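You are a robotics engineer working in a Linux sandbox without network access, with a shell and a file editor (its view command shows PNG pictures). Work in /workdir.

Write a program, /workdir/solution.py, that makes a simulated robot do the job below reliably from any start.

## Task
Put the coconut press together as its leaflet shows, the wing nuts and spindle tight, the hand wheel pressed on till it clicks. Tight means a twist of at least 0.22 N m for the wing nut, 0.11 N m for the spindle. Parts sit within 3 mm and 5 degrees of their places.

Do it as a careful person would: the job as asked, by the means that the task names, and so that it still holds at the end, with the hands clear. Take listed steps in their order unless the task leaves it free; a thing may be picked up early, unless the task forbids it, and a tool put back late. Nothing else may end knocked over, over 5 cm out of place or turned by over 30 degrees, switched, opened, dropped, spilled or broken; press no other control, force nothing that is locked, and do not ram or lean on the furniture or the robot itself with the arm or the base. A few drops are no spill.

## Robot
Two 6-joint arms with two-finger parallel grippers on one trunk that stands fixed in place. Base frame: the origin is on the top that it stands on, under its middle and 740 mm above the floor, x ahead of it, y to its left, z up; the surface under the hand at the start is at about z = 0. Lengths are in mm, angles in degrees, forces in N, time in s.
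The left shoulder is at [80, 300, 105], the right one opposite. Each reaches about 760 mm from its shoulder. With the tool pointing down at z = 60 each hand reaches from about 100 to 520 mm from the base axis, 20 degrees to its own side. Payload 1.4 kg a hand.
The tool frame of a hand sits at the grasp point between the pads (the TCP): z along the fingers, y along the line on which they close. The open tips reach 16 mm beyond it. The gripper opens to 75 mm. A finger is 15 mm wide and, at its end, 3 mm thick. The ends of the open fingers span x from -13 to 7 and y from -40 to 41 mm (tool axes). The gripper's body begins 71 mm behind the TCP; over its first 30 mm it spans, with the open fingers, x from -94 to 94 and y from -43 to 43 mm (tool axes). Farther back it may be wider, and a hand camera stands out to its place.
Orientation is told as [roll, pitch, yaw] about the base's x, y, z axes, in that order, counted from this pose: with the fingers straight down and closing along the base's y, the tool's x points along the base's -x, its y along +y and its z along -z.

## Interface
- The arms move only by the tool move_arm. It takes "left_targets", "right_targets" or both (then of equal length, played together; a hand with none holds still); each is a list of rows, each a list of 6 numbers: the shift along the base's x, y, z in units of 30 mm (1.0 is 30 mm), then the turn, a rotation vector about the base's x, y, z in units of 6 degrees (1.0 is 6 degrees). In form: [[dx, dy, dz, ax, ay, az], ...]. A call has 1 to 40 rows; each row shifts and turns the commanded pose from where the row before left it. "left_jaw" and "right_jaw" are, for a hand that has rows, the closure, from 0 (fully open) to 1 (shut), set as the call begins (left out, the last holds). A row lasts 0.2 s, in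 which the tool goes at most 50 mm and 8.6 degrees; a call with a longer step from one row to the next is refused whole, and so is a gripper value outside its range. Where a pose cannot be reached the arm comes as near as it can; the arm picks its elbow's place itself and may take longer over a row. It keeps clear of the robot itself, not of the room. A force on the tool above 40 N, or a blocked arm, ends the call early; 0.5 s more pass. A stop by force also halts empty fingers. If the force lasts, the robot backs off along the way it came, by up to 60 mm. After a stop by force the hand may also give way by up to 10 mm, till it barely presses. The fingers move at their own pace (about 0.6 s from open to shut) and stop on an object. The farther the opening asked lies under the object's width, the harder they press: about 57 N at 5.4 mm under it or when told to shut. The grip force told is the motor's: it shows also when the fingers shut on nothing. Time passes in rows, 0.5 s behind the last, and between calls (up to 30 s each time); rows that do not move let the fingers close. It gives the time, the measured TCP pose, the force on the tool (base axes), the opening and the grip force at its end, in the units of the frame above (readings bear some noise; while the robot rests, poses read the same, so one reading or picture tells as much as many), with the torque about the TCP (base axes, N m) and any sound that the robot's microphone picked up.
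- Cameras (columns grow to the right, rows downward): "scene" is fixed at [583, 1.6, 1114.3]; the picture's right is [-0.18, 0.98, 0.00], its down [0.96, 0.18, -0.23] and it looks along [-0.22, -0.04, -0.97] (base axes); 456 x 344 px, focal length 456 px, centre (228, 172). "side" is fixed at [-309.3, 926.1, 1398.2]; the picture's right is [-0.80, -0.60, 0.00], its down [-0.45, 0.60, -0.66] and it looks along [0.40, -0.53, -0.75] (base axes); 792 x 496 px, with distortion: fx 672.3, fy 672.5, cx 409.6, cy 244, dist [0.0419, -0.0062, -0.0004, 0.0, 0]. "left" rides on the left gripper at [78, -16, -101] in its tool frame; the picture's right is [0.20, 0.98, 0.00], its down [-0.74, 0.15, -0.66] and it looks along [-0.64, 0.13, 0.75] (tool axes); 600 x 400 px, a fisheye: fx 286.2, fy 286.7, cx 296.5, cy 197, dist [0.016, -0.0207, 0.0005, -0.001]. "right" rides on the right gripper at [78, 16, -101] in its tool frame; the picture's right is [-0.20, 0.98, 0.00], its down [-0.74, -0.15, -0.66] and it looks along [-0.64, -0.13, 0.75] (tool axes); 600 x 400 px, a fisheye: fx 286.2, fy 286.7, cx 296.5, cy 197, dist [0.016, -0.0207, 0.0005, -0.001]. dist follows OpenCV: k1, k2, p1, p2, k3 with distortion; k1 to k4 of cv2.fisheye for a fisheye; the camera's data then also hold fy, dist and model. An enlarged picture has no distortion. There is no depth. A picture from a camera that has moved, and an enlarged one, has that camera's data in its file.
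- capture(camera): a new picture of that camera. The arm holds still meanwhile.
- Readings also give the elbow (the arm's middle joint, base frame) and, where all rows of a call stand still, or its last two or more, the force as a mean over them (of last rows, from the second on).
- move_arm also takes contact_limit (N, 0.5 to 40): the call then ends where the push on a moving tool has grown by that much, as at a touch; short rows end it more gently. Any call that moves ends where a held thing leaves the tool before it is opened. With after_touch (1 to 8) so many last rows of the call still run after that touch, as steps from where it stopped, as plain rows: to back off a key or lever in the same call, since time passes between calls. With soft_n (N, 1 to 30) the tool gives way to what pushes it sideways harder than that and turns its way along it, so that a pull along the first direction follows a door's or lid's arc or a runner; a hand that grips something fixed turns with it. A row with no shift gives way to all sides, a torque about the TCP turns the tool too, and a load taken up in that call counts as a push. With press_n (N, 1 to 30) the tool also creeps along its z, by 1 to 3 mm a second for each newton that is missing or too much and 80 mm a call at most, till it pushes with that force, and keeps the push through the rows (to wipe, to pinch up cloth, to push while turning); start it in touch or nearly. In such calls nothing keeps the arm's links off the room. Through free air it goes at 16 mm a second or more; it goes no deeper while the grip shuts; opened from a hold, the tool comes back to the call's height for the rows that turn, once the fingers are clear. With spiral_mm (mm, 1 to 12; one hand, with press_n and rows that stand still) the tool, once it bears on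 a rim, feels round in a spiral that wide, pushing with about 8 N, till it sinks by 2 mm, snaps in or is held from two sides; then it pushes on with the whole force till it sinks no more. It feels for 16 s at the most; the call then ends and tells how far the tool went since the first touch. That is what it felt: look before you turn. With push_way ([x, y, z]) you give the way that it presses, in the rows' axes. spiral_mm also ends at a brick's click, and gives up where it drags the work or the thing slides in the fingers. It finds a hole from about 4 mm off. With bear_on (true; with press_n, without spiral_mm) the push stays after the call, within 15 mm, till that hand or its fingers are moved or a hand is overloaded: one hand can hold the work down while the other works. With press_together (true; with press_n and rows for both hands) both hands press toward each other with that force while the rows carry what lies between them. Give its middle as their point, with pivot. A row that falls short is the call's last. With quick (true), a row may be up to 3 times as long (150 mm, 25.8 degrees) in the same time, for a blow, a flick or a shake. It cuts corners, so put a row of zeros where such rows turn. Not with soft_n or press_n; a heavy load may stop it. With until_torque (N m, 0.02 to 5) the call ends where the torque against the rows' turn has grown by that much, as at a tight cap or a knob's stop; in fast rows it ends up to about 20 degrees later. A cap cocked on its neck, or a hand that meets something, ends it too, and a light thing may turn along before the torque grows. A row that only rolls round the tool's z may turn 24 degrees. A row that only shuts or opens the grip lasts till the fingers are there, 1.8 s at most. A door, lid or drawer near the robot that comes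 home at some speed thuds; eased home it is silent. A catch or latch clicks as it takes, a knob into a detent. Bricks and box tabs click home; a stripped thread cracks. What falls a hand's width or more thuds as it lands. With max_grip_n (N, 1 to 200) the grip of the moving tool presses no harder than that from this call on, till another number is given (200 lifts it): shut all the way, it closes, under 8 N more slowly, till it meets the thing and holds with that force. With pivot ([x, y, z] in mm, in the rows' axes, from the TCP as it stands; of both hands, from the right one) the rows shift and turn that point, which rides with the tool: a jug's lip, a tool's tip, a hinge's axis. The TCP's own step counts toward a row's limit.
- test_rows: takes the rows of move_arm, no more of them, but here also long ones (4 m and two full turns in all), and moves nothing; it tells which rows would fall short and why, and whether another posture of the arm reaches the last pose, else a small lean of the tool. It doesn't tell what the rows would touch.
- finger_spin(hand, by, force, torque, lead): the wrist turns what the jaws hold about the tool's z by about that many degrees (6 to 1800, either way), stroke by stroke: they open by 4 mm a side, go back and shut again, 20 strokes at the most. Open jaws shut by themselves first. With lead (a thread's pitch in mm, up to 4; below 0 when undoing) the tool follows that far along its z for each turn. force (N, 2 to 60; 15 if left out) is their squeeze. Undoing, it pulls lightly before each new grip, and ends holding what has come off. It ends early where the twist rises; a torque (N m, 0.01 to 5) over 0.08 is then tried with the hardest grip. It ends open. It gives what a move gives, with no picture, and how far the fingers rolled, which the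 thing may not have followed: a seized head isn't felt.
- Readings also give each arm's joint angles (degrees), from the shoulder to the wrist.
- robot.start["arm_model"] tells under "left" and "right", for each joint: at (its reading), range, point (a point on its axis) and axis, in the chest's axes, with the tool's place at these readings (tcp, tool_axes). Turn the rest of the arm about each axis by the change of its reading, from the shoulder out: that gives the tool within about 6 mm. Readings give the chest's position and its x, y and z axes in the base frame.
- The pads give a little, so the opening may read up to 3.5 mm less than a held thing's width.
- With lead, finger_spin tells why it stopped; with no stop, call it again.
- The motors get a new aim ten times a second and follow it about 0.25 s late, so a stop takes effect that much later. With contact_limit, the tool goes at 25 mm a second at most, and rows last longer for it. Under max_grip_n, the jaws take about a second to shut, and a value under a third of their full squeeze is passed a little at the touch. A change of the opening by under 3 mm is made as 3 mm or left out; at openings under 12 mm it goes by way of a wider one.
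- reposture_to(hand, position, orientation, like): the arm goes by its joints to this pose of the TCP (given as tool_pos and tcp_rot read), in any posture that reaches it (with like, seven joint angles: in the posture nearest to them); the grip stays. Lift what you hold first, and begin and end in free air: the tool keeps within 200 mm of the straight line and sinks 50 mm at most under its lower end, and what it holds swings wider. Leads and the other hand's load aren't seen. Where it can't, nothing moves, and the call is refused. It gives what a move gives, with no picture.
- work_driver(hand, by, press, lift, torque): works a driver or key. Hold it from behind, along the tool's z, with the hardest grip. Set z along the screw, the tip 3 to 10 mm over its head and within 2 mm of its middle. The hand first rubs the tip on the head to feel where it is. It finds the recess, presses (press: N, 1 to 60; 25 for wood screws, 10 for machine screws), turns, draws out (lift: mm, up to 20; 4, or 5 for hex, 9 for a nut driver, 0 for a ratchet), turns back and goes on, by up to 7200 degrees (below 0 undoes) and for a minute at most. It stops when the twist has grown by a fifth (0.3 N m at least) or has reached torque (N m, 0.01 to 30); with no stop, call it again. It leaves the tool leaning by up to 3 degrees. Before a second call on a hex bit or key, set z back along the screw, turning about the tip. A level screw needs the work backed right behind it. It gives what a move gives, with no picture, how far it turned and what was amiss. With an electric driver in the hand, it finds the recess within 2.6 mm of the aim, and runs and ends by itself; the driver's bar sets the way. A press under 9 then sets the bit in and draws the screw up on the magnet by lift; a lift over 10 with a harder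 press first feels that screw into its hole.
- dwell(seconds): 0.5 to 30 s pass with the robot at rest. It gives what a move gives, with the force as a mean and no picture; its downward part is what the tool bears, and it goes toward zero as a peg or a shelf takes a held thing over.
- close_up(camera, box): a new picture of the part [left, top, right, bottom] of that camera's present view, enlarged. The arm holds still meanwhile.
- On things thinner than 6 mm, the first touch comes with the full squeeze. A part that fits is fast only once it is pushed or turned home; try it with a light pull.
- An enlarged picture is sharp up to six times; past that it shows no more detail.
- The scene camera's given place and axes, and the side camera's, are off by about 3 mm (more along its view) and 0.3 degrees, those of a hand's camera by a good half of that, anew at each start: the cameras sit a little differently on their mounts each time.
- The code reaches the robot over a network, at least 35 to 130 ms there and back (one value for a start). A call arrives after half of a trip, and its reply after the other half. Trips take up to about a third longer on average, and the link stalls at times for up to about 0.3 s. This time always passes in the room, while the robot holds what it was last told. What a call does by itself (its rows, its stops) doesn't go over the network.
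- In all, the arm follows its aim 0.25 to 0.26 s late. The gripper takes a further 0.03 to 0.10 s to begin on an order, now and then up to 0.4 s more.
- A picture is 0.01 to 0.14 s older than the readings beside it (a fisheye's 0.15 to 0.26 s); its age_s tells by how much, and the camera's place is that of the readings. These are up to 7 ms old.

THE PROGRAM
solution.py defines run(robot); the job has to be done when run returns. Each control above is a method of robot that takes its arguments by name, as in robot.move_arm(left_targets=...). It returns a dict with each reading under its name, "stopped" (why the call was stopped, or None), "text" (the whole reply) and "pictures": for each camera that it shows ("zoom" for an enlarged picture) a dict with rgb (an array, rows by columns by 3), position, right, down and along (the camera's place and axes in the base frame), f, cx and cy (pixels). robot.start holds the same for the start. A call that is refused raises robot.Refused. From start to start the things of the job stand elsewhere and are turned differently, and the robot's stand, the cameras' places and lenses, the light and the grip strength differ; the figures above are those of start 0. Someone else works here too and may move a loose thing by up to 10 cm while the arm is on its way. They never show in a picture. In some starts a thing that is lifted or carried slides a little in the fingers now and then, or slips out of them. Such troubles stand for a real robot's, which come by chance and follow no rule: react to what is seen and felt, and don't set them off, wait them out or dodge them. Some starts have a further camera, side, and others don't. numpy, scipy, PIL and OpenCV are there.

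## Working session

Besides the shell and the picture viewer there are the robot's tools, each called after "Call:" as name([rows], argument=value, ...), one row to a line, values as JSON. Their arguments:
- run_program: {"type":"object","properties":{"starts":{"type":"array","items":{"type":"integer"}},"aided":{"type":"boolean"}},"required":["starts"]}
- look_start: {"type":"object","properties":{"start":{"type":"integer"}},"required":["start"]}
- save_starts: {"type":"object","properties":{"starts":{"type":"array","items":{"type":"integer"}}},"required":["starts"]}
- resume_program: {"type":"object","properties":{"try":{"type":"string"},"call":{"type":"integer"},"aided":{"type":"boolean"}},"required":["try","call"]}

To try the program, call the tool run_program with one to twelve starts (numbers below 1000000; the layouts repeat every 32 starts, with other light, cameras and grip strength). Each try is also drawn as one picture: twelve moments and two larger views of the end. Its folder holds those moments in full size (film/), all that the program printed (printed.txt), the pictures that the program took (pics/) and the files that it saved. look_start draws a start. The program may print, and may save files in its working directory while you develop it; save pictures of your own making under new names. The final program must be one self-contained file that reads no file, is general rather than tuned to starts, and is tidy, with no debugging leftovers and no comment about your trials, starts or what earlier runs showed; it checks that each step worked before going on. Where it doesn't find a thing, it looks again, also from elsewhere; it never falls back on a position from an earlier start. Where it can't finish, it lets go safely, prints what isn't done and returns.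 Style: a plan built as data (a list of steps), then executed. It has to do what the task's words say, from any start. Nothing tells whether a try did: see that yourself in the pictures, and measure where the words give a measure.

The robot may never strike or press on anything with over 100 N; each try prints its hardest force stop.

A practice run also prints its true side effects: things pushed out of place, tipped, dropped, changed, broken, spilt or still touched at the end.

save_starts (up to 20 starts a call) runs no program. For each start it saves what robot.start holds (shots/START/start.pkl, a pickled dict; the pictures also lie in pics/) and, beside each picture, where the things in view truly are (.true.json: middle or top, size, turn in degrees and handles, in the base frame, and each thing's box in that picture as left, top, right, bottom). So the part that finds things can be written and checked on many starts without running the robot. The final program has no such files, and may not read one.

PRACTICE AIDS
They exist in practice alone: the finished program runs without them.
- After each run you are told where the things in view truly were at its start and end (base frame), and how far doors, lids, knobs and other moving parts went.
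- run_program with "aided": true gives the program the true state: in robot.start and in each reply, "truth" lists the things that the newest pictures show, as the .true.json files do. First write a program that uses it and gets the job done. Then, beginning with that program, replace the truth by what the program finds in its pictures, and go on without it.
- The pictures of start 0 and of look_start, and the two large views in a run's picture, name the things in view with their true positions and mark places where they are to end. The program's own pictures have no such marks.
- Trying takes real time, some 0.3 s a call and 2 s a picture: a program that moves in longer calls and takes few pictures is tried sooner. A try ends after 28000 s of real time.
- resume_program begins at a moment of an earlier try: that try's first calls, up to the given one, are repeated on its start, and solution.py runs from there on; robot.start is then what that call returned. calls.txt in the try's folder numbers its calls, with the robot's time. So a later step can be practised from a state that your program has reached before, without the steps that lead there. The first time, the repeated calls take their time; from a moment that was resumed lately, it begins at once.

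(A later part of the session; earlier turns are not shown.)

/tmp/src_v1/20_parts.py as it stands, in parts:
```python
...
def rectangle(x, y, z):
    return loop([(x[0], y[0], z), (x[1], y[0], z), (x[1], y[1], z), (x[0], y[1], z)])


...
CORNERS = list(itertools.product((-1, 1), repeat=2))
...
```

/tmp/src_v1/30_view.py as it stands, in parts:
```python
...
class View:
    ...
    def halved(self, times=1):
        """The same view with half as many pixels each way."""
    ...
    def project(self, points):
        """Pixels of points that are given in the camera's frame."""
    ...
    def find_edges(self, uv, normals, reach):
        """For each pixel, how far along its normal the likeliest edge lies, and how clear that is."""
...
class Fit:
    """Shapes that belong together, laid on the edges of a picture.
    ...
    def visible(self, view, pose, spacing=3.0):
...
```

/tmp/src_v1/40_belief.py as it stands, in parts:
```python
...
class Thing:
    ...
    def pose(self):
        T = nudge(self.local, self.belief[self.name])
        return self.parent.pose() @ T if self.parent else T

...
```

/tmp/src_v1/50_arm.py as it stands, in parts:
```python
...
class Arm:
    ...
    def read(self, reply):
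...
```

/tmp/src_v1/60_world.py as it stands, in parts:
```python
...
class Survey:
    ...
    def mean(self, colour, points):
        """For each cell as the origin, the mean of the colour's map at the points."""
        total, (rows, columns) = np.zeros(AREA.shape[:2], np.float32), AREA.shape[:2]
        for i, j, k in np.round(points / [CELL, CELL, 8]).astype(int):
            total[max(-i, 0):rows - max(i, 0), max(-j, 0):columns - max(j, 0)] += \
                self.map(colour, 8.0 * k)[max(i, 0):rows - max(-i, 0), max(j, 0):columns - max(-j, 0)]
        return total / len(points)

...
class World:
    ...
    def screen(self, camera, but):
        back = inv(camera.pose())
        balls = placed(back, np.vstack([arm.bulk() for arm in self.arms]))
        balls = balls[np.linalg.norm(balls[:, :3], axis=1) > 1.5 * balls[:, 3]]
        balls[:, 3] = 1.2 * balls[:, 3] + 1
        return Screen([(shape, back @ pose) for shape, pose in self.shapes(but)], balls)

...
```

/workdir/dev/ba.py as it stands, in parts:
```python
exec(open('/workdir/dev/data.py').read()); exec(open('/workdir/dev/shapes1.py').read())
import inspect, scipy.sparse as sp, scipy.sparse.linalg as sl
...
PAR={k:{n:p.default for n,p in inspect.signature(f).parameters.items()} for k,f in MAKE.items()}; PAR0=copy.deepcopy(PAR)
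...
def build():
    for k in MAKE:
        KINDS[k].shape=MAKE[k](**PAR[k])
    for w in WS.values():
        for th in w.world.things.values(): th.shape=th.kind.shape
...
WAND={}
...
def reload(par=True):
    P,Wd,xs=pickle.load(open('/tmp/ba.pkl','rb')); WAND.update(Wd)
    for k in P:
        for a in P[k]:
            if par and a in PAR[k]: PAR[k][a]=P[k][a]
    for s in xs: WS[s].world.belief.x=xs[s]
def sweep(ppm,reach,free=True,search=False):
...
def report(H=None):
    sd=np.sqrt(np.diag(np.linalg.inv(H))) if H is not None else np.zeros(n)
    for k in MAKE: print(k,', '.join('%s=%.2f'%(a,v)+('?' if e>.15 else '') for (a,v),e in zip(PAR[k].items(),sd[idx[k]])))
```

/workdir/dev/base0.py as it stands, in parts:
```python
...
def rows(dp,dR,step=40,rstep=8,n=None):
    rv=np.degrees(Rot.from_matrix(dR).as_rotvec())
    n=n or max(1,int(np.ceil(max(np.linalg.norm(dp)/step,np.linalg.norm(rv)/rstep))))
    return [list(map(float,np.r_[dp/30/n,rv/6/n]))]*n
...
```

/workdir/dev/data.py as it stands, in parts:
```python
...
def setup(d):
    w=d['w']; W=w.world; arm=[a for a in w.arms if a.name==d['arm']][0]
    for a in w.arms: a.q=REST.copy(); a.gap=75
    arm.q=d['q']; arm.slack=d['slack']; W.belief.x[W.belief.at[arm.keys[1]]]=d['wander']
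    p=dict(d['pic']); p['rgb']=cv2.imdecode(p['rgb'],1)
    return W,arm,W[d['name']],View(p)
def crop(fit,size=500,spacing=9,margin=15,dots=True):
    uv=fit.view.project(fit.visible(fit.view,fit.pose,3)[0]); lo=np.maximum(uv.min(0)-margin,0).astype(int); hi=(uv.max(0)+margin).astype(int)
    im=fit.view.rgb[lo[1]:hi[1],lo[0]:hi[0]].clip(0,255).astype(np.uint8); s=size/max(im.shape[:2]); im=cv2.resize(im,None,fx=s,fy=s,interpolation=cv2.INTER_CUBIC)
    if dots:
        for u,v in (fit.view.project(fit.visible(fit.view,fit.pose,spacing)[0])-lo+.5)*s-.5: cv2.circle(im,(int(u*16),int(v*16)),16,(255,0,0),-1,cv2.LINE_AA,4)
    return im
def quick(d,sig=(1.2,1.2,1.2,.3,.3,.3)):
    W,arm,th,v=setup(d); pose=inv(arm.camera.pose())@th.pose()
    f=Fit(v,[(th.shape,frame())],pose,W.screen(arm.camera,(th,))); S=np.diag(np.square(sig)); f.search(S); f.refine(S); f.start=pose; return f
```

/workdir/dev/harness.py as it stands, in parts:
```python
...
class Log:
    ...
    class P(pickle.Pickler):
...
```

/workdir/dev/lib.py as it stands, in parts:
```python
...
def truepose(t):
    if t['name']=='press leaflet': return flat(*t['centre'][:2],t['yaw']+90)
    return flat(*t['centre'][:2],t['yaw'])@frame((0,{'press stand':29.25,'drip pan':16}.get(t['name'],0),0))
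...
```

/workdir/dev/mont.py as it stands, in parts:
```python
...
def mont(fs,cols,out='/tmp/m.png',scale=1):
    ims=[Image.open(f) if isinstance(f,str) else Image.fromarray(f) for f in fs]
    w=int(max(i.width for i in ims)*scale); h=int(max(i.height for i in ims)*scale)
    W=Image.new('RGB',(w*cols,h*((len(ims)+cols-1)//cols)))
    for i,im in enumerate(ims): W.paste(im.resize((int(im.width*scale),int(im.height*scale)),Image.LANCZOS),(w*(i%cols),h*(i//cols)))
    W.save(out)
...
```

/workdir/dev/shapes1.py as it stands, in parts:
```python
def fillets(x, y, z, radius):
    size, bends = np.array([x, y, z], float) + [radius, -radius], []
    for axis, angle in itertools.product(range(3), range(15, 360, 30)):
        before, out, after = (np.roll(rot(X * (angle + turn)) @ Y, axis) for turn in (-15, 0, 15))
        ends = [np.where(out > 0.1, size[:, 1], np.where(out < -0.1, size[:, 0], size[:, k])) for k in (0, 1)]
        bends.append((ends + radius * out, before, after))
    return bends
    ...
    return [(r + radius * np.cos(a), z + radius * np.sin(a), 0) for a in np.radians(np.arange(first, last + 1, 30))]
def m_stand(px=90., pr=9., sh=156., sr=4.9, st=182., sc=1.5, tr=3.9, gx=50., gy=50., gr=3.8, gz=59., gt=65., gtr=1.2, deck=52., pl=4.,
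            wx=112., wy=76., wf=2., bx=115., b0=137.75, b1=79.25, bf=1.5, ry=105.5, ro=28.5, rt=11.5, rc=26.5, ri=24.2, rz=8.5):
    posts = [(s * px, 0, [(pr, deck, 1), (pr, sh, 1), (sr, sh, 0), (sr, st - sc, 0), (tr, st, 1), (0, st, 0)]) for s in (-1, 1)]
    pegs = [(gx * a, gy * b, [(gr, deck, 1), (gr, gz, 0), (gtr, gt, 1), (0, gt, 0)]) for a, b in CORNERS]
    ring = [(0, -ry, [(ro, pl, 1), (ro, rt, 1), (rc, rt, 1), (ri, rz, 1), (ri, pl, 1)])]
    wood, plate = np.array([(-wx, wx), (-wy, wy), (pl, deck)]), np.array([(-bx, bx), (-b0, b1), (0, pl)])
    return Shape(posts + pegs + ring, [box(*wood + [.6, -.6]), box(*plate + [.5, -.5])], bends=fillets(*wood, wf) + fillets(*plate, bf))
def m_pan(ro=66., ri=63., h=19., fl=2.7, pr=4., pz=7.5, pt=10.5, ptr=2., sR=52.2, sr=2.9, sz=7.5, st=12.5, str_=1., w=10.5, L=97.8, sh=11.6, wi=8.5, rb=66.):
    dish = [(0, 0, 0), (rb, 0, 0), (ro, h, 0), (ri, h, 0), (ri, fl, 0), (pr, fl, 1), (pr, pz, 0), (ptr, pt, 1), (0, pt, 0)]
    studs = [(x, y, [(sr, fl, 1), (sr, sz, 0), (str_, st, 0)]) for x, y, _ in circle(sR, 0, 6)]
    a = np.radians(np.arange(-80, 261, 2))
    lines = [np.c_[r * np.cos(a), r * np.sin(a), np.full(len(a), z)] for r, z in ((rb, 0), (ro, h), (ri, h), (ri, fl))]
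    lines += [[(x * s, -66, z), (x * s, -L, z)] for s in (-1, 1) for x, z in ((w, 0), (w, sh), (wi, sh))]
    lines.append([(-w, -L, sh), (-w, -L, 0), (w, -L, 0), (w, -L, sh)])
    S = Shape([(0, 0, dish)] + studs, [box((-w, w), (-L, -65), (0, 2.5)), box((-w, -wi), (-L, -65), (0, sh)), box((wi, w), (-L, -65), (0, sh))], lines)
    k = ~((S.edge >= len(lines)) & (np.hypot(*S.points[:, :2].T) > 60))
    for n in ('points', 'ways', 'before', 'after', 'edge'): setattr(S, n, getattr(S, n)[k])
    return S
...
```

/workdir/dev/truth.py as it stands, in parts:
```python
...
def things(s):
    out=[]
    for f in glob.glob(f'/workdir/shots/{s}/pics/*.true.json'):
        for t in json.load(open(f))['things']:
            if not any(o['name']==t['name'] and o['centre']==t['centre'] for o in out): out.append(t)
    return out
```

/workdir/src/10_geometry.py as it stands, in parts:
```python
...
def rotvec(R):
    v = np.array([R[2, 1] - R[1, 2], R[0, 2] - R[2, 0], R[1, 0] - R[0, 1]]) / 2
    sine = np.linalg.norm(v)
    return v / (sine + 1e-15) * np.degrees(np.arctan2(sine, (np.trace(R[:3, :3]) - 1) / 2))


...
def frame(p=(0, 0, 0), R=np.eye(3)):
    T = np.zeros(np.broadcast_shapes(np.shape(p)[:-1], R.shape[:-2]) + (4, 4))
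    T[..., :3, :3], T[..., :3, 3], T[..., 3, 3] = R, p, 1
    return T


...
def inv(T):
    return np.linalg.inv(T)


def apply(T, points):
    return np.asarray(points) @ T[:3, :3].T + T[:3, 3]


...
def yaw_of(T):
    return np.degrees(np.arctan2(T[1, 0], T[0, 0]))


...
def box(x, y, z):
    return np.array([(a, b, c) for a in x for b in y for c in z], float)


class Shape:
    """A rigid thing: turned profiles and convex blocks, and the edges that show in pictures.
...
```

View /tmp/m.png

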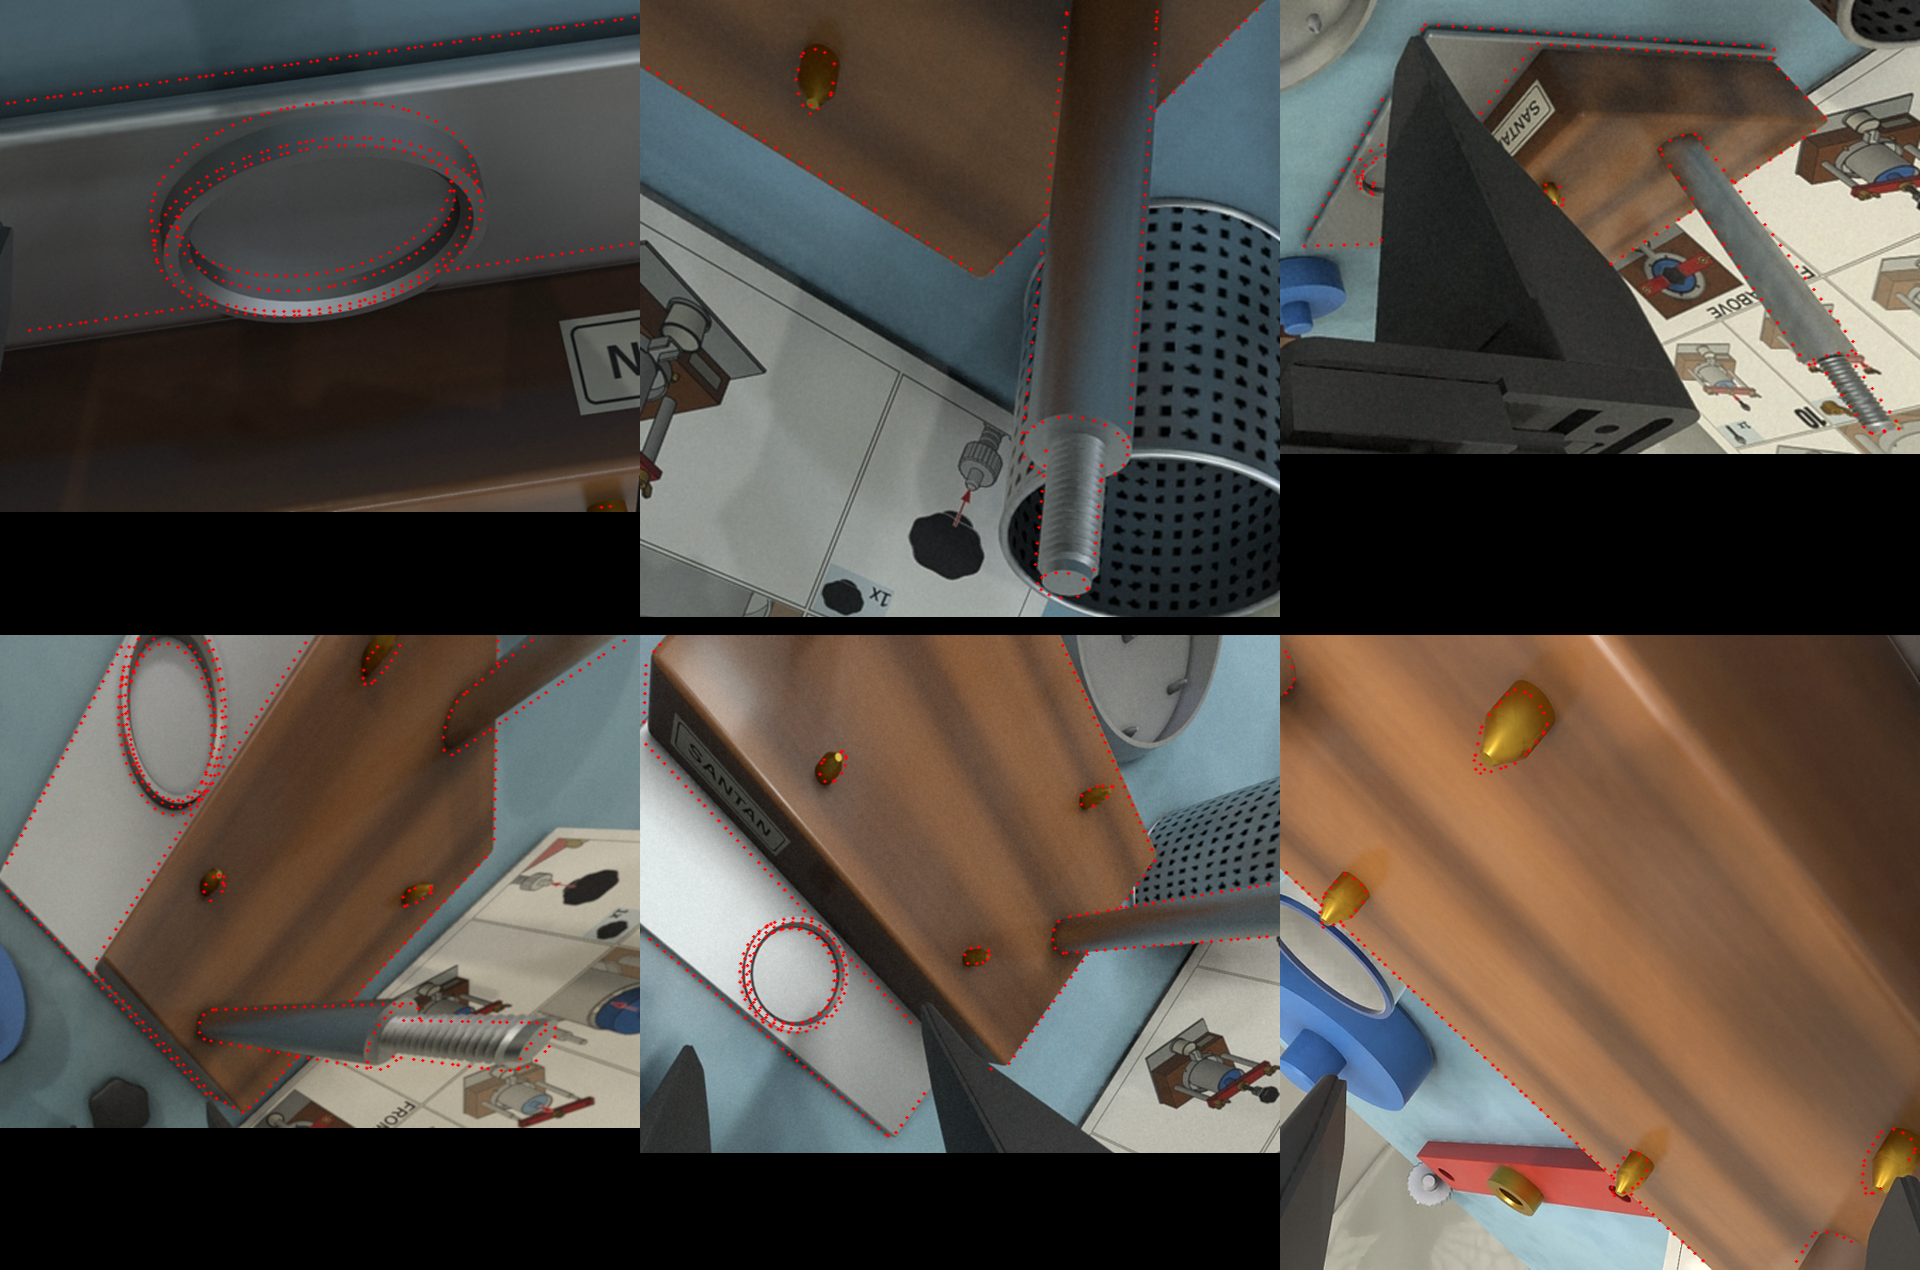

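```bash
cd /workdir && python3 - <<'E'
import re
s=open('dev/shapes1.py').read()
s=s.replace('''    return Shape(posts + pegs + ring, [box(*wood + [.6, -.6]), box(*plate + [.5, -.5])], bends=fillets(*wood, wf) + fillets(*plate, bf))''',
'''    upper = lambda bends: [b for b in bends if (b[1] + b[2])[2] > 0.01 or b[1][2] == b[2][2]]
    return Shape(posts + pegs + ring, [box(*wood + [.6, -.6]), box(*plate + [.5, -.5])], [rectangle((-lx, lx), (-ly, ly), lz)], upper(fillets(*wood, wf)) + upper(fillets(*plate, bf)))''')
s=s.replace("ri=24.2, rz=8.5):","ri=24.2, rz=8.5, lx=111.5, ly=75.5, lz=4.6):")
open('dev/shapes1.py','w').write(s)
E
cp /tmp/ba.pkl /tmp/ba_old.pkl
cat > /tmp/v.py <<'E'
exec(open('/workdir/dev/ba.py').read())
reload(); PAR['stand'].update(PAR0['stand'])
sweep(1,3,False); sweep(1.5,3,False); sweep(2,2.5); H=sweep(3,2.5); H=sweep(4,2); report(H)
E
time python3 /tmp/v.py
```

```text
1 3 {'stand': 0.43, 'pan': 0.65, 'crossbar': 0.9, 'piston': 0.84, 'block': 0.89, 'cylinder': 0.63, 'sieve': 0.96, 'bag': 0.9, 'nut': 0.88, 'beaker': 0.79, 'spindle': 0.7, 'wheel': 0.86} wander [0.4  0.37 0.33 0.08 0.09 0.08]
1.5 3 {'stand': 0.42, 'pan': 0.67, 'crossbar': 0.9, 'piston': 0.86, 'block': 0.88, 'cylinder': 0.71, 'sieve': 0.96, 'bag': 0.85, 'nut': 0.92, 'beaker': 0.83, 'spindle': 0.72, 'wheel': 0.86} wander [0.46 0.42 0.37 0.09 0.1  0.09]
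2 2.5 {'stand': 0.43, 'pan': 0.73, 'crossbar': 0.91, 'piston': 0.88, 'block': 0.87, 'cylinder': 0.75, 'sieve': 0.97, 'bag': 0.84, 'nut': 0.93, 'beaker': 0.88, 'spindle': 0.71, 'wheel': 0.83} wander [0.46 0.42 0.36 0.1  0.11 0.09]
3 2.5 {'stand': 0.47, 'pan': 0.75, 'crossbar': 0.93, 'piston': 0.9, 'block': 0.88, 'cylinder': 0.77, 'sieve': 0.97, 'bag': 0.8, 'nut': 0.94, 'beaker': 0.92, 'spindle': 0.62, 'wheel': 0.9} wander [0.46 0.4  0.35 0.1  0.11 0.09]
4 2 {'stand': 0.51, 'pan': 0.78, 'crossbar': 0.93, 'piston': 0.9, 'block': 0.87, 'cylinder': 0.83, 'sieve': 0.98, 'bag': 0.77, 'nut': 0.95, 'beaker': 0.93, 'spindle': 0.64, 'wheel': 0.93} wander [0.44 0.38 0.33 0.09 0.1  0.09]
stand px=90.00, pr=9.02, sh=155.86, sr=4.84, st=181.91, sc=2.57, tr=4.02, gx=50.21, gy=49.91, gr=3.74, gz=58.33, gt=64.36, gtr=0.91, deck=51.90, pl=5.44, wx=111.32, wy=76.64, wf=1.53, bx=114.24, b0=135.87, b1=79.42, bf=-1.80, ry=104.32, ro=28.07, rt=11.76, rc=26.30, ri=24.08, rz=8.48, lx=111.49, ly=75.08, lz=5.45
pan ro=66.02, ri=63.10, h=19.72, fl=3.77, pr=3.97, pz=8.69, pt=11.66, ptr=1.44, sR=52.21, sr=2.98, sz=8.60, st=12.52?, str_=1.00?, w=10.55, L=98.01, sh=13.51, wi=9.69, rb=65.71
crossbar L=105.75, w=15.84, t=11.60, br=14.28, bt=21.86, cr=8.38, ir=7.58, iz=20.34?, hx=89.91, hr=5.58, z0=0.32
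nut r=10.36, h=16.06, ri=5.24, t=1.86, z1=4.00, x2=19.73, z2=8.36, x3=22.13, z3=20.88, x4=20.33, z4=23.57, x5=14.29, z5=23.74, x6=9.85
wheel R=25.72, A=1.55, z0=13.40, z1=25.51?, c1=1.01?, d1=1.15?, c0=0.77?, d0=1.03, hr=11.55, hc=0.17?
piston r=43.39, c=0.97, cz=3.06, h=26.13, kr=11.93, kz=44.58, kt=10.51, H=46.17
sieve r=43.09, z1=3.28, r2=41.48, z2=4.91, kr=7.96, kz=17.81, kt=5.02, H=20.87
bag r0=35.22, r1=39.60, r2=40.62, r3=41.32, r4=40.73, r5=39.26, z6=46.09, z7=48.17?, tr=10.63, tz=51.58, nr=10.65, kr=12.86, H=65.45
cylinder r=47.00, ri=45.00?, br=46.38, b=1.44, z0=1.34, z1=86.16
block r=31.81, h=27.97, cr=7.86
beaker r0=20.78, r1=22.51, z1=1.69, r2=25.57, z2=36.95, ro=26.34, H=38.93, ri=24.21, rf=21.30, zf=2.31
spindle r0=4.88, r=6.72, z0=4.40, cr=13.74, c0=49.90, c1=63.73, pr=4.96, pz=73.11, pt=3.41, H=74.70
real	4m46.153s
user	8m29.669s
sys	0m6.375s
```

```bash
cd /workdir && cat > /tmp/v.py <<'E'
exec(open('/workdir/dev/ba.py').read())
reload(); build()
S=[d for d in D if d['name']=='stand']
st={}; ims=[]
for d in S:
    d['wander']=WAND[d['s'],d['view']]; W,arm,th,v=setup(d)
    T=inv(arm.camera.pose())@th.pose()
    f=Fit(v,[(th.shape,frame())],T,W.screen(arm.camera,(th,))); P,_,_=f.visible(v,T,12)
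    if len(P)<5: continue
    v=v.halved(max(0,int(round(np.log2(v.f[0]/np.median(P[:,2])/2))))); P,N,E=f.visible(v,T)
    if len(P)<15: continue
    o,c=v.find_edges(v.project(P),N,4); mm=o*P[:,2]/v.f[0]
    p=apply(inv(T),P)
    g=np.where(p[:,2]>155,'stud',np.where((p[:,2]>53)&(np.abs(np.abs(p[:,0])-90)<10)&(np.abs(p[:,1])<10),'post',np.where(np.hypot(np.abs(p[:,0])-50,np.abs(p[:,1])-50)<5,'peg',np.where(np.hypot(p[:,0],p[:,1]+104.5)<29,'ring',np.where(p[:,2]>7,'wood',np.where((np.abs(p[:,0])<112)&(np.abs(p[:,1])<77),'foot','plate'))))))
    for k in set(g): m=g==k; st.setdefault((d['s'],k),[]).append(np.c_[c[m],mm[m]])
for k in sorted(st):
    a=np.vstack(st[k]); print(k,len(a),'clear %.2f'%a[:,0].mean(),'|mm| pct',np.percentile(np.abs(a[a[:,0]>.5,1]),[25,50,75]))
for s,w in WS.items(): print(s,w.world['stand'].pose()[:3,3],yaw_of(w.world['stand'].pose()),[ (truepose(t)[:3,3],t['yaw'],t['size'],t['centre']) for t in truth.things(s) if t['name']=='press stand'])
E
time python3 /tmp/v.py
```

```text
(0, np.str_('foot')) 1993 clear 0.92 |mm| pct [0.25 1.1  2.17]
(0, np.str_('peg')) 3263 clear 0.98 |mm| pct [0.3  0.65 1.13]
(0, np.str_('plate')) 3130 clear 0.98 |mm| pct [0.24 0.59 1.09]
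(0, np.str_('post')) 6060 clear 0.92 |mm| pct [0.14 0.32 0.76]
(0, np.str_('ring')) 11876 clear 0.96 |mm| pct [0.39 0.88 1.73]
(0, np.str_('stud')) 3679 clear 0.95 |mm| pct [0.08 0.21 0.58]
(0, np.str_('wood')) 8798 clear 0.95 |mm| pct [0.21 0.56 1.1 ]
(3, np.str_('foot')) 2283 clear 0.91 |mm| pct [0.69 1.49 2.34]
(3, np.str_('peg')) 3726 clear 0.97 |mm| pct [0.32 0.73 1.25]
(3, np.str_('plate')) 3398 clear 0.98 |mm| pct [0.28 0.54 1.04]
(3, np.str_('post')) 7479 clear 0.94 |mm| pct [0.15 0.33 0.75]
(3, np.str_('ring')) 14259 clear 0.95 |mm| pct [0.43 0.92 1.68]
(3, np.str_('stud')) 3982 clear 0.96 |mm| pct [0.13 0.32 0.81]
(3, np.str_('wood')) 9684 clear 0.95 |mm| pct [0.21 0.53 0.96]
(12, np.str_('foot')) 2493 clear 0.93 |mm| pct [0.25 0.67 1.48]
(12, np.str_('peg')) 3198 clear 0.99 |mm| pct [0.14 0.33 0.66]
(12, np.str_('plate')) 3395 clear 0.98 |mm| pct [0.32 0.61 1.19]
(12, np.str_('post')) 5977 clear 0.96 |mm| pct [0.08 0.2  0.4 ]
(12, np.str_('ring')) 9729 clear 0.96 |mm| pct [0.4  0.85 1.48]
(12, np.str_('stud')) 3780 clear 0.98 |mm| pct [0.06 0.14 0.33]
(12, np.str_('wood')) 9711 clear 0.89 |mm| pct [0.29 0.67 1.59]
(22, np.str_('foot')) 1692 clear 0.99 |mm| pct [0.77 1.88 3.02]
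(22, np.str_('peg')) 3153 clear 0.97 |mm| pct [0.26 0.63 1.22]
(22, np.str_('plate')) 3408 clear 0.99 |mm| pct [0.21 0.42 0.75]
(22, np.str_('post')) 6304 clear 0.96 |mm| pct [0.16 0.38 0.89]
(22, np.str_('ring')) 9684 clear 0.96 |mm| pct [0.34 0.72 1.28]
(22, np.str_('stud')) 3442 clear 0.95 |mm| pct [0.12 0.33 0.92]
(22, np.str_('wood')) 9046 clear 0.92 |mm| pct [0.23 0.53 1.56]
0 [393.13 -46.82  -0.03] -88.15767787184704 [(array([389.23, -44.98,   0.  ]), -88.0, [230.0, 217.0, 182.0], [360.0, -46.0, 91.0])]
3 [410.77 -63.45   0.04] -85.1566708858196 [(array([416.14, -63.45,   0.  ]), -85.0, [230.0, 217.0, 182.0], [387.0, -66.0, 91.0])]
12 [237.05  28.55  -0.03] -3.4253204259480072 [(array([239.53,  34.21,   0.  ]), -3.0, [230.0, 217.0, 182.0], [238.0, 5.0, 91.0])]
22 [ 282.36 -130.35    0.03] -171.79176181774406 [(array([ 291.07, -127.97,    0.  ]), -172.0, [230.0, 217.0, 182.0], [287.0, -99.0, 91.0])]
real	0m9.978s
user	0m17.493s
sys	0m0.703s
```

```bash
cd /workdir && cat > /tmp/v.py <<'E'
exec(open('/workdir/dev/ba.py').read())
reload(); PAR['stand'].update(bf=1.5,pl=4.5,lz=4.8,ry=104.8,b0=137.5,wy=76,sc=1.5); build()
S=[d for d in D if d['name']=='stand']
ims=[]; rows=[]
for d in S[::3]:
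    d['wander']=WAND[d['s'],d['view']]
    f=quick(d,(1.5,1.5,1.5,.4,.4,.4))
    if f.count<100: continue
    W,arm,th,v=setup(d)
    dd=inv(f.start)@f.pose
    rows.append((d['s'],f.match,f.count,v.fisheye,*dd[:3,3],*rotvec(dd)))
    if not v.fisheye and f.count>700: ims.append(crop(f,800,8))
print(np.array(rows)[::3]); print(np.percentile(np.array(rows)[:,1],[10,50,90]))
print(len(ims)); mont(ims[::max(1,len(ims)//4)][:4],2)
E
rm -f /tmp/m.png; time python3 /tmp/v.py
```

```text
[[   0.      0.47  689.      0.     -1.56    2.89    2.14    0.79   -0.01    0.13]
 [   0.      0.75  801.      0.      0.11    0.81    0.39    0.37   -0.08    0.04]
 [   0.      0.92  233.      0.      0.04   -0.25   -0.55    0.78   -0.03   -0.09]
 [   0.      0.61  606.      0.      4.1     2.3     1.33   -0.41    0.58   -0.37]
 [   0.      0.62 1109.      0.     -0.8    -1.04   -0.42    0.3     0.19   -0.18]
 [   0.      0.75  462.      0.     -0.78   -1.26   -0.32    0.08    0.41   -0.62]
 [   0.      0.61 1289.      0.      0.77    0.22    0.62    0.2    -0.22    0.03]
 [   0.      0.73  333.      0.     -2.06    0.54    0.32   -0.05   -0.4    -0.14]
 [   3.      0.54 1012.      0.     -0.28    1.33   -0.01   -0.61    0.67   -0.31]
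 [   3.      0.86  378.      0.      0.42   -1.53    0.85    0.28    0.34   -0.15]
 [   3.      0.52  789.      0.     -0.03    0.22    0.46   -0.66    0.      0.06]
 [   3.      0.74  563.      0.     -0.15    0.97    0.95   -0.63    0.92   -0.59]
 [   3.      0.77  569.      0.     -0.19   -0.81    0.17   -0.21   -0.05   -0.12]
 [   3.      0.71  534.      0.      0.26    0.21    2.9     0.76   -0.26   -0.28]
 [   3.      0.65  562.      0.      0.26    0.46    1.28   -0.93   -0.45    1.4 ]
 [   3.      0.71  221.      0.     -1.27    2.22    0.34   -0.22   -0.06   -0.78]
 [   3.      0.66  569.      0.      0.41   -0.32    0.27   -0.04   -0.2    -0.04]
 [  12.      0.84  591.      0.     -0.25   -0.42    0.13   -0.19    0.03   -0.08]
 [  12.      0.71  947.      0.      0.54   -0.1    -0.13   -0.03   -0.15    0.06]
 [  12.      0.87  334.      0.     -0.67    1.98    1.02    0.53    0.21   -0.14]
 [  12.      0.67  659.      0.     -0.6     2.56    4.06    0.86    0.43   -0.06]
 [  12.      0.72 1002.      0.     -1.39    1.45   -0.25    0.45    0.43    0.4 ]
 [  12.      0.75  361.      0.     -0.33   -0.42   -0.04    0.2     0.08    0.09]
 [  12.      0.65  534.      0.     -0.07    2.76    0.81   -0.83    0.08   -0.3 ]
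 [  22.      0.5   743.      0.     -0.91    2.5     1.45    1.08   -0.11    0.84]
 [  22.      0.66  769.      0.     -0.68    0.02   -0.09    0.66    0.43    0.01]
 [  22.      0.46  236.      0.     -0.03   -0.31    0.11    0.54   -0.08    0.14]
 [  22.      0.71  332.      0.     -0.08    0.46    0.8    -0.35    0.2    -0.18]
 [  22.      0.58  878.      0.     -0.14    1.06    2.1    -0.61    0.19    0.02]
 [  22.      0.83  468.      0.     -0.56   -1.75   -0.83   -0.3     0.14    0.34]
 [  22.      0.41 1169.      0.     -0.11    1.48    0.27   -0.68   -0.14   -0.03]]
[0.52 0.71 0.86]
35
real	0m13.425s
user	0m24.873s
sys	0m0.389s
```

View /tmp/m.png

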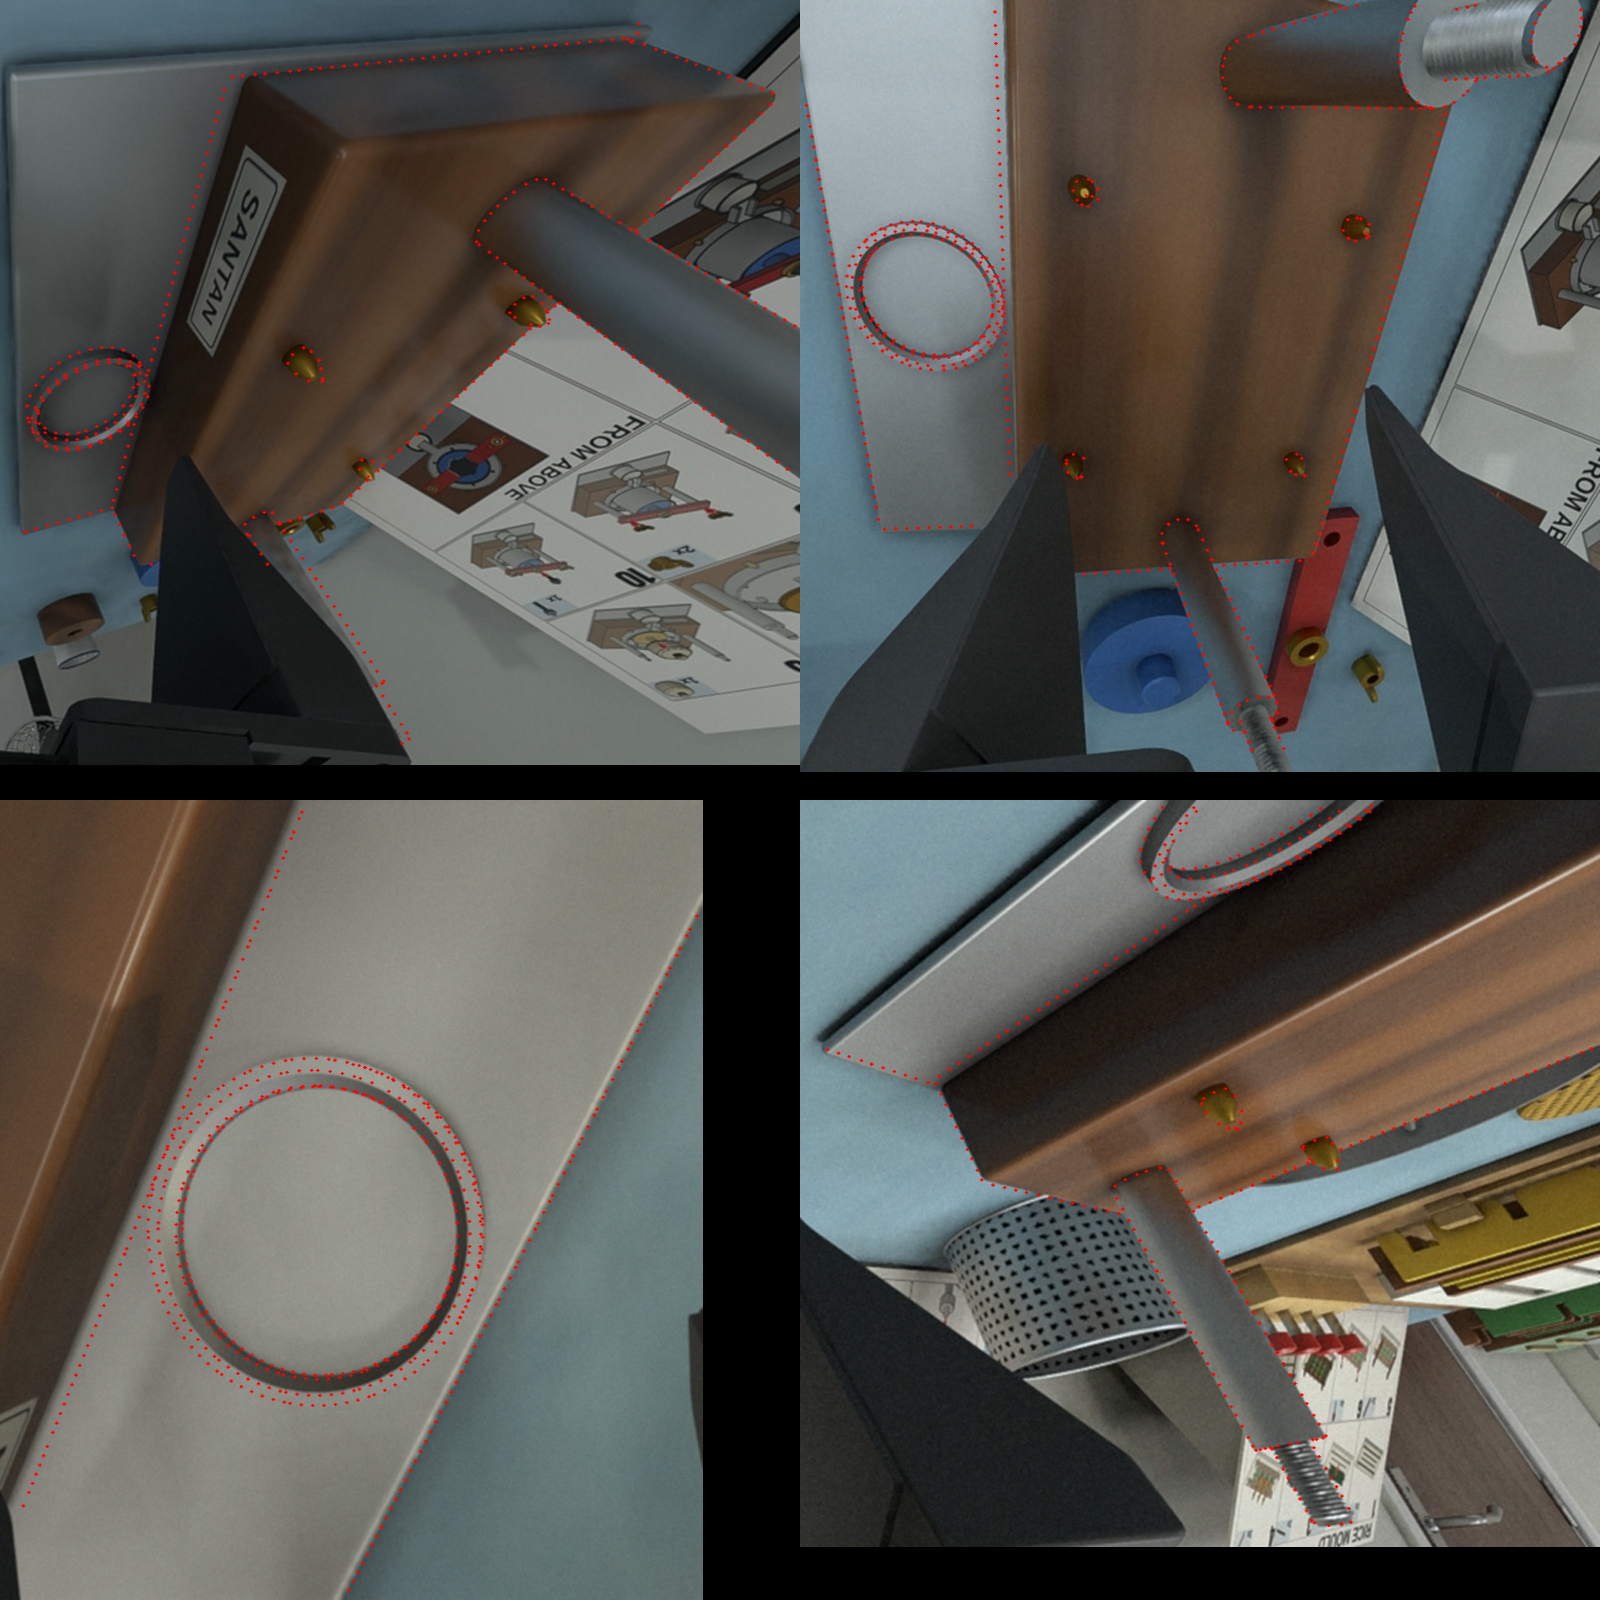

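```bash
cd /workdir && python3 - <<'E'
s=open('dev/shapes1.py').read()
s=s.replace("lx=111.5, ly=75.5, lz=4.6):","lx=111.5, ly=75.5, lz=4.6, w0=72.5, l0=72., g0=50., py=0.):")
s=s.replace("np.array([(-wx, wx), (-wy, wy), (pl, deck)])","np.array([(-wx, wx), (-w0, wy), (pl, deck)])").replace("rectangle((-lx, lx), (-ly, ly), lz)","rectangle((-lx, lx), (-l0, ly), lz)")
s=s.replace("(gx * a, gy * b,","(gx * a, gy if b > 0 else -g0,")
open('dev/shapes1.py','w').write(s)
E
cat > /tmp/v.py <<'E'
exec(open('/workdir/dev/ba.py').read())
reload(); PAR['stand'].update(PAR0['stand'])
sweep(1,3,False); sweep(1.5,3); sweep(2,2.5); H=sweep(3,2.5); H=sweep(4,2); report(H)
E
time python3 /tmp/v.py | grep -v -e ^nut -e ^sieve -e ^block
```

```text
1 3 {'stand': 0.51, 'pan': 0.67, 'crossbar': 0.9, 'piston': 0.84, 'block': 0.89, 'cylinder': 0.63, 'sieve': 0.95, 'bag': 0.9, 'nut': 0.88, 'beaker': 0.79, 'spindle': 0.69, 'wheel': 0.91} wander [0.38 0.36 0.34 0.09 0.09 0.08]
1.5 3 {'stand': 0.5, 'pan': 0.7, 'crossbar': 0.91, 'piston': 0.87, 'block': 0.89, 'cylinder': 0.72, 'sieve': 0.96, 'bag': 0.86, 'nut': 0.92, 'beaker': 0.83, 'spindle': 0.71, 'wheel': 0.93} wander [0.37 0.33 0.31 0.09 0.09 0.08]
2 2.5 {'stand': 0.63, 'pan': 0.77, 'crossbar': 0.92, 'piston': 0.91, 'block': 0.87, 'cylinder': 0.77, 'sieve': 0.97, 'bag': 0.86, 'nut': 0.94, 'beaker': 0.88, 'spindle': 0.71, 'wheel': 0.93} wander [0.36 0.32 0.29 0.09 0.09 0.08]
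3 2.5 {'stand': 0.68, 'pan': 0.78, 'crossbar': 0.93, 'piston': 0.91, 'block': 0.88, 'cylinder': 0.81, 'sieve': 0.97, 'bag': 0.8, 'nut': 0.94, 'beaker': 0.92, 'spindle': 0.61, 'wheel': 0.94} wander [0.35 0.31 0.28 0.08 0.09 0.07]
4 2 {'stand': 0.69, 'pan': 0.8, 'crossbar': 0.94, 'piston': 0.92, 'block': 0.87, 'cylinder': 0.85, 'sieve': 0.98, 'bag': 0.77, 'nut': 0.96, 'beaker': 0.93, 'spindle': 0.63, 'wheel': 0.94} wander [0.34 0.3  0.28 0.08 0.09 0.07]
stand px=89.87, pr=8.97, sh=155.93, sr=4.84, st=181.89, sc=2.72, tr=4.00, gx=50.27, gy=50.21, gr=3.84, gz=58.34, gt=64.01, gtr=1.17, deck=52.05, pl=5.50, wx=111.67, wy=79.69, wf=3.23, bx=113.68, b0=134.03, b1=80.12, bf=-3.17, ry=103.63, ro=28.05, rt=11.31, rc=26.05, ri=24.24, rz=8.56, lx=111.61, ly=78.31, lz=6.02, w0=71.80, l0=70.33, g0=50.24, py=0.00?
pan ro=65.94, ri=63.02, h=19.91, fl=3.98, pr=3.97, pz=8.89, pt=11.83, ptr=1.39, sR=52.14, sr=2.97, sz=8.85, st=12.61?, str_=1.04?, w=10.59, L=98.00, sh=13.59, wi=10.27, rb=65.57
crossbar L=105.59, w=15.82, t=11.83, br=14.26, bt=22.07, cr=8.39, ir=7.51, iz=20.34?, hx=89.78, hr=5.56, z0=0.56
wheel R=25.72, A=1.54, z0=13.05, z1=25.63?, c1=1.21?, d1=1.36?, c0=1.25?, d0=1.37, hr=11.34?, hc=-0.04?
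piston r=43.34, c=0.85, cz=3.15, h=26.16, kr=11.91, kz=44.59, kt=10.56, H=46.19
bag r0=35.79?, r1=39.33, r2=40.60, r3=41.28, r4=40.69, r5=39.53, z6=46.33, z7=48.29?, tr=10.69, tz=51.78, nr=10.48, kr=12.83, H=65.67
cylinder r=46.93, ri=45.00?, br=46.33, b=1.47, z0=1.67, z1=86.25
beaker r0=20.62, r1=22.50, z1=1.85, r2=25.51, z2=36.99, ro=26.31, H=38.97, ri=24.18, rf=21.30, zf=2.33
spindle r0=4.89, r=6.69, z0=4.41, cr=13.89, c0=49.84, c1=63.59, pr=4.94, pz=72.87, pt=3.51, H=74.59
real	5m55.340s
user	10m16.714s
sys	0m6.825s
```

```bash
cd /workdir && python3 - <<'E'
s=open('dev/shapes1.py').read()
a=s.index('def m_stand'); b=s.index('def m_pan')
s=s[:a]+'''def m_stand(px=90., pr=9., sh=156., sr=4.85, st=182., sc=1.5, tr=4., gx=50.2, gr=3.85, gz=58.3, gt=64., gtr=1.2, deck=52., pl=4.5,
            wx=112., wy=80., w0=72., wf=3., bx=115., b0=134., b1=83., bz=4., ry=103.8, ro=28., rt=11.3, rc=26.1, ri=24.2, rz=8.5, li=.7, lz=5.):
    posts = [(s * px, 0, [(pr, deck, 1), (pr, sh, 1), (sr, sh, 0), (sr, st - sc, 0), (tr, st, 1), (0, st, 0)]) for s in (-1, 1)]
    pegs = [(gx * a, gx * b, [(gr, deck, 1), (gr, gz, 0), (gtr, gt, 1), (0, gt, 0)]) for a, b in CORNERS]
    ring = [(0, -ry, [(ro, pl, 1), (ro, rt, 1), (rc, rt, 1), (ri, rz, 1), (ri, pl, 1)])]
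    wood, plate = np.array([(-wx, wx), (-w0, wy), (4, deck)]), np.array([(-bx, bx), (-b0, b1), (0, bz)])
    upper = lambda bends: [b for b in bends if (b[1] + b[2])[2] > 0.01 or b[1][2] == b[2][2]]
    return Shape(posts + pegs + ring, [box(*wood + [.9, -.9]), box(*plate + [.5, -.5])], [rectangle((-wx+li, wx-li), (-w0+li, wy-li), lz)], upper(fillets(*wood, wf)) + upper(fillets(*plate, 1.5)))
'''+s[b:]
open('dev/shapes1.py','w').write(s)
E
cat > /tmp/v.py <<'E'
exec(open('/workdir/dev/ba.py').read())
reload(); PAR['stand'].update(PAR0['stand'])
sweep(2,2.5,False); sweep(2,2.5); H=sweep(3,2.5); H=sweep(4,2); report(H)
E
time python3 /tmp/v.py
```

```text
2 2.5 {'stand': 0.62, 'pan': 0.78, 'crossbar': 0.93, 'piston': 0.91, 'block': 0.87, 'cylinder': 0.81, 'sieve': 0.97, 'bag': 0.82, 'nut': 0.93, 'beaker': 0.88, 'spindle': 0.7, 'wheel': 0.93} wander [0.34 0.3  0.28 0.08 0.09 0.07]
2 2.5 {'stand': 0.64, 'pan': 0.78, 'crossbar': 0.93, 'piston': 0.91, 'block': 0.88, 'cylinder': 0.81, 'sieve': 0.97, 'bag': 0.83, 'nut': 0.94, 'beaker': 0.88, 'spindle': 0.71, 'wheel': 0.93} wander [0.33 0.29 0.28 0.08 0.09 0.07]
3 2.5 {'stand': 0.69, 'pan': 0.79, 'crossbar': 0.94, 'piston': 0.92, 'block': 0.88, 'cylinder': 0.84, 'sieve': 0.97, 'bag': 0.8, 'nut': 0.94, 'beaker': 0.92, 'spindle': 0.63, 'wheel': 0.94} wander [0.33 0.29 0.29 0.09 0.09 0.07]
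4 2 {'stand': 0.71, 'pan': 0.8, 'crossbar': 0.94, 'piston': 0.92, 'block': 0.88, 'cylinder': 0.86, 'sieve': 0.98, 'bag': 0.76, 'nut': 0.96, 'beaker': 0.93, 'spindle': 0.65, 'wheel': 0.95} wander [0.33 0.28 0.29 0.09 0.09 0.07]
stand px=89.86, pr=8.97, sh=155.96, sr=4.84, st=181.92, sc=2.68, tr=4.00, gx=50.26, gr=3.86, gz=58.39, gt=63.99, gtr=1.20, deck=52.10, pl=5.72, wx=111.74, wy=79.77, w0=71.67, wf=3.31, bx=114.37, b0=134.24, b1=81.61, bz=7.56, ry=103.48, ro=27.81, rt=11.36, rc=25.96, ri=24.09, rz=8.56, li=0.39, lz=6.12
pan ro=65.93, ri=63.01, h=19.98, fl=4.05, pr=3.97, pz=9.00, pt=11.94, ptr=1.45, sR=52.13, sr=2.97, sz=8.94, st=12.61?, str_=1.10?, w=10.58, L=98.00, sh=13.64, wi=10.45, rb=65.53
crossbar L=105.58, w=15.81, t=11.88, br=14.27, bt=22.15, cr=8.70, ir=7.51, iz=20.44?, hx=89.78, hr=5.56, z0=0.60
nut r=10.33, h=16.13, ri=5.23, t=1.86, z1=4.08, x2=19.71, z2=8.44, x3=22.12, z3=20.93, x4=20.32, z4=23.62, x5=14.28, z5=23.80, x6=9.85
wheel R=25.73, A=1.54, z0=12.93?, z1=25.68?, c1=1.27?, d1=1.40?, c0=1.43?, d0=1.50?, hr=11.54?, hc=-0.02?
piston r=43.33, c=0.92, cz=3.18, h=26.19, kr=11.91, kz=44.62, kt=10.50, H=46.20
sieve r=43.07, z1=3.40, r2=41.42, z2=5.01, kr=7.95, kz=17.90, kt=5.03, H=20.94
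bag r0=35.58, r1=39.29, r2=40.59, r3=41.28, r4=40.68, r5=39.51, z6=46.37, z7=48.43?, tr=10.57, tz=51.85, nr=10.59, kr=12.91, H=65.71
cylinder r=46.94, ri=45.00?, br=46.35, b=1.47, z0=1.76, z1=86.37
block r=31.75, h=27.98, cr=7.82
beaker r0=20.61, r1=22.50, z1=1.85, r2=25.52, z2=36.99, ro=26.31, H=38.97, ri=24.18, rf=21.29, zf=2.38
spindle r0=4.89, r=6.76, z0=4.45, cr=13.98, c0=49.88, c1=63.55, pr=4.94, pz=72.89, pt=3.56, H=74.53
real	4m16.362s
user	7m53.958s
sys	0m4.369s
```

```bash
cd /workdir && cat > /tmp/v.py <<'E'
exec(open('/workdir/dev/ba.py').read())
reload(); build()
S=[d for d in D if d['name']=='stand']
st={}; ims=[]
for d in S:
    d['wander']=WAND[d['s'],d['view']]; W,arm,th,v=setup(d)
    T=inv(arm.camera.pose())@th.pose()
    f=Fit(v,[(th.shape,frame())],T,W.screen(arm.camera,(th,))); P,_,_=f.visible(v,T,12)
    if len(P)<5: continue
    v=v.halved(max(0,int(round(np.log2(v.f[0]/np.median(P[:,2])/2))))); P,N,E=f.visible(v,T)
    if len(P)<15: continue
    o,c=v.find_edges(v.project(P),N,4); mm=o*P[:,2]/v.f[0]
    p=apply(inv(T),P)
    g=np.where(p[:,2]>155,'stud',np.where((p[:,2]>53)&(np.abs(np.abs(p[:,0])-90)<10)&(np.abs(p[:,1])<10),'post',np.where(np.hypot(np.abs(p[:,0])-50,np.abs(p[:,1])-50)<5,'peg',np.where(np.hypot(p[:,0],p[:,1]+104.5)<29,np.char.add('ring',(E%1000).astype(str)),np.where(p[:,2]>8,'wood',np.where((np.abs(p[:,0])<112)&(p[:,1]<80)&(p[:,1]>-73),'foot',np.where(p[:,1]<-130,'plate-',np.where(p[:,1]>79,'plate+','platex'))))))))
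    for k in set(g): m=g==k; st.setdefault((k),[]).append(np.c_[c[m],mm[m]])
    if not v.fisheye and (np.char.startswith(g,'ring')).mean()>.6 and len(P)>250: ims.append(crop(f,640,12))
for k in sorted(st):
    a=np.vstack(st[k]); print(k,len(a),'clear %.2f'%a[:,0].mean(),'|mm| pct',np.percentile(np.abs(a[a[:,0]>.5,1]),[25,50,75]))
print(len(ims)); mont(ims[::max(1,len(ims)//6)][:6],3)
E
rm /tmp/m.png; time python3 /tmp/v.py
```

```text
foot 10111 clear 0.98 |mm| pct [0.22 0.49 1.19]
peg 13483 clear 1.00 |mm| pct [0.07 0.16 0.34]
plate+ 395 clear 0.97 |mm| pct [0.42 0.88 1.04]
plate- 7417 clear 1.00 |mm| pct [0.16 0.33 0.57]
platex 5102 clear 0.99 |mm| pct [0.29 0.54 0.91]
post 25949 clear 0.95 |mm| pct [0.05 0.13 0.27]
ring118 252 clear 0.95 |mm| pct [0.37 0.72 1.06]
ring119 261 clear 0.95 |mm| pct [0.27 0.6  1.03]
ring69 201 clear 0.97 |mm| pct [0.12 0.48 1.03]
ring70 12818 clear 0.96 |mm| pct [0.49 1.04 1.9 ]
ring71 11998 clear 0.97 |mm| pct [0.35 0.86 1.45]
ring72 8842 clear 0.98 |mm| pct [0.33 0.68 1.19]
ring73 27 clear 1.00 |mm| pct [0.31 0.45 0.55]
stud 14883 clear 0.97 |mm| pct [0.07 0.15 0.4 ]
wood 35981 clear 0.99 |mm| pct [0.06 0.14 0.28]
18
real	0m9.269s
user	0m16.694s
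sys	0m0.351s
```

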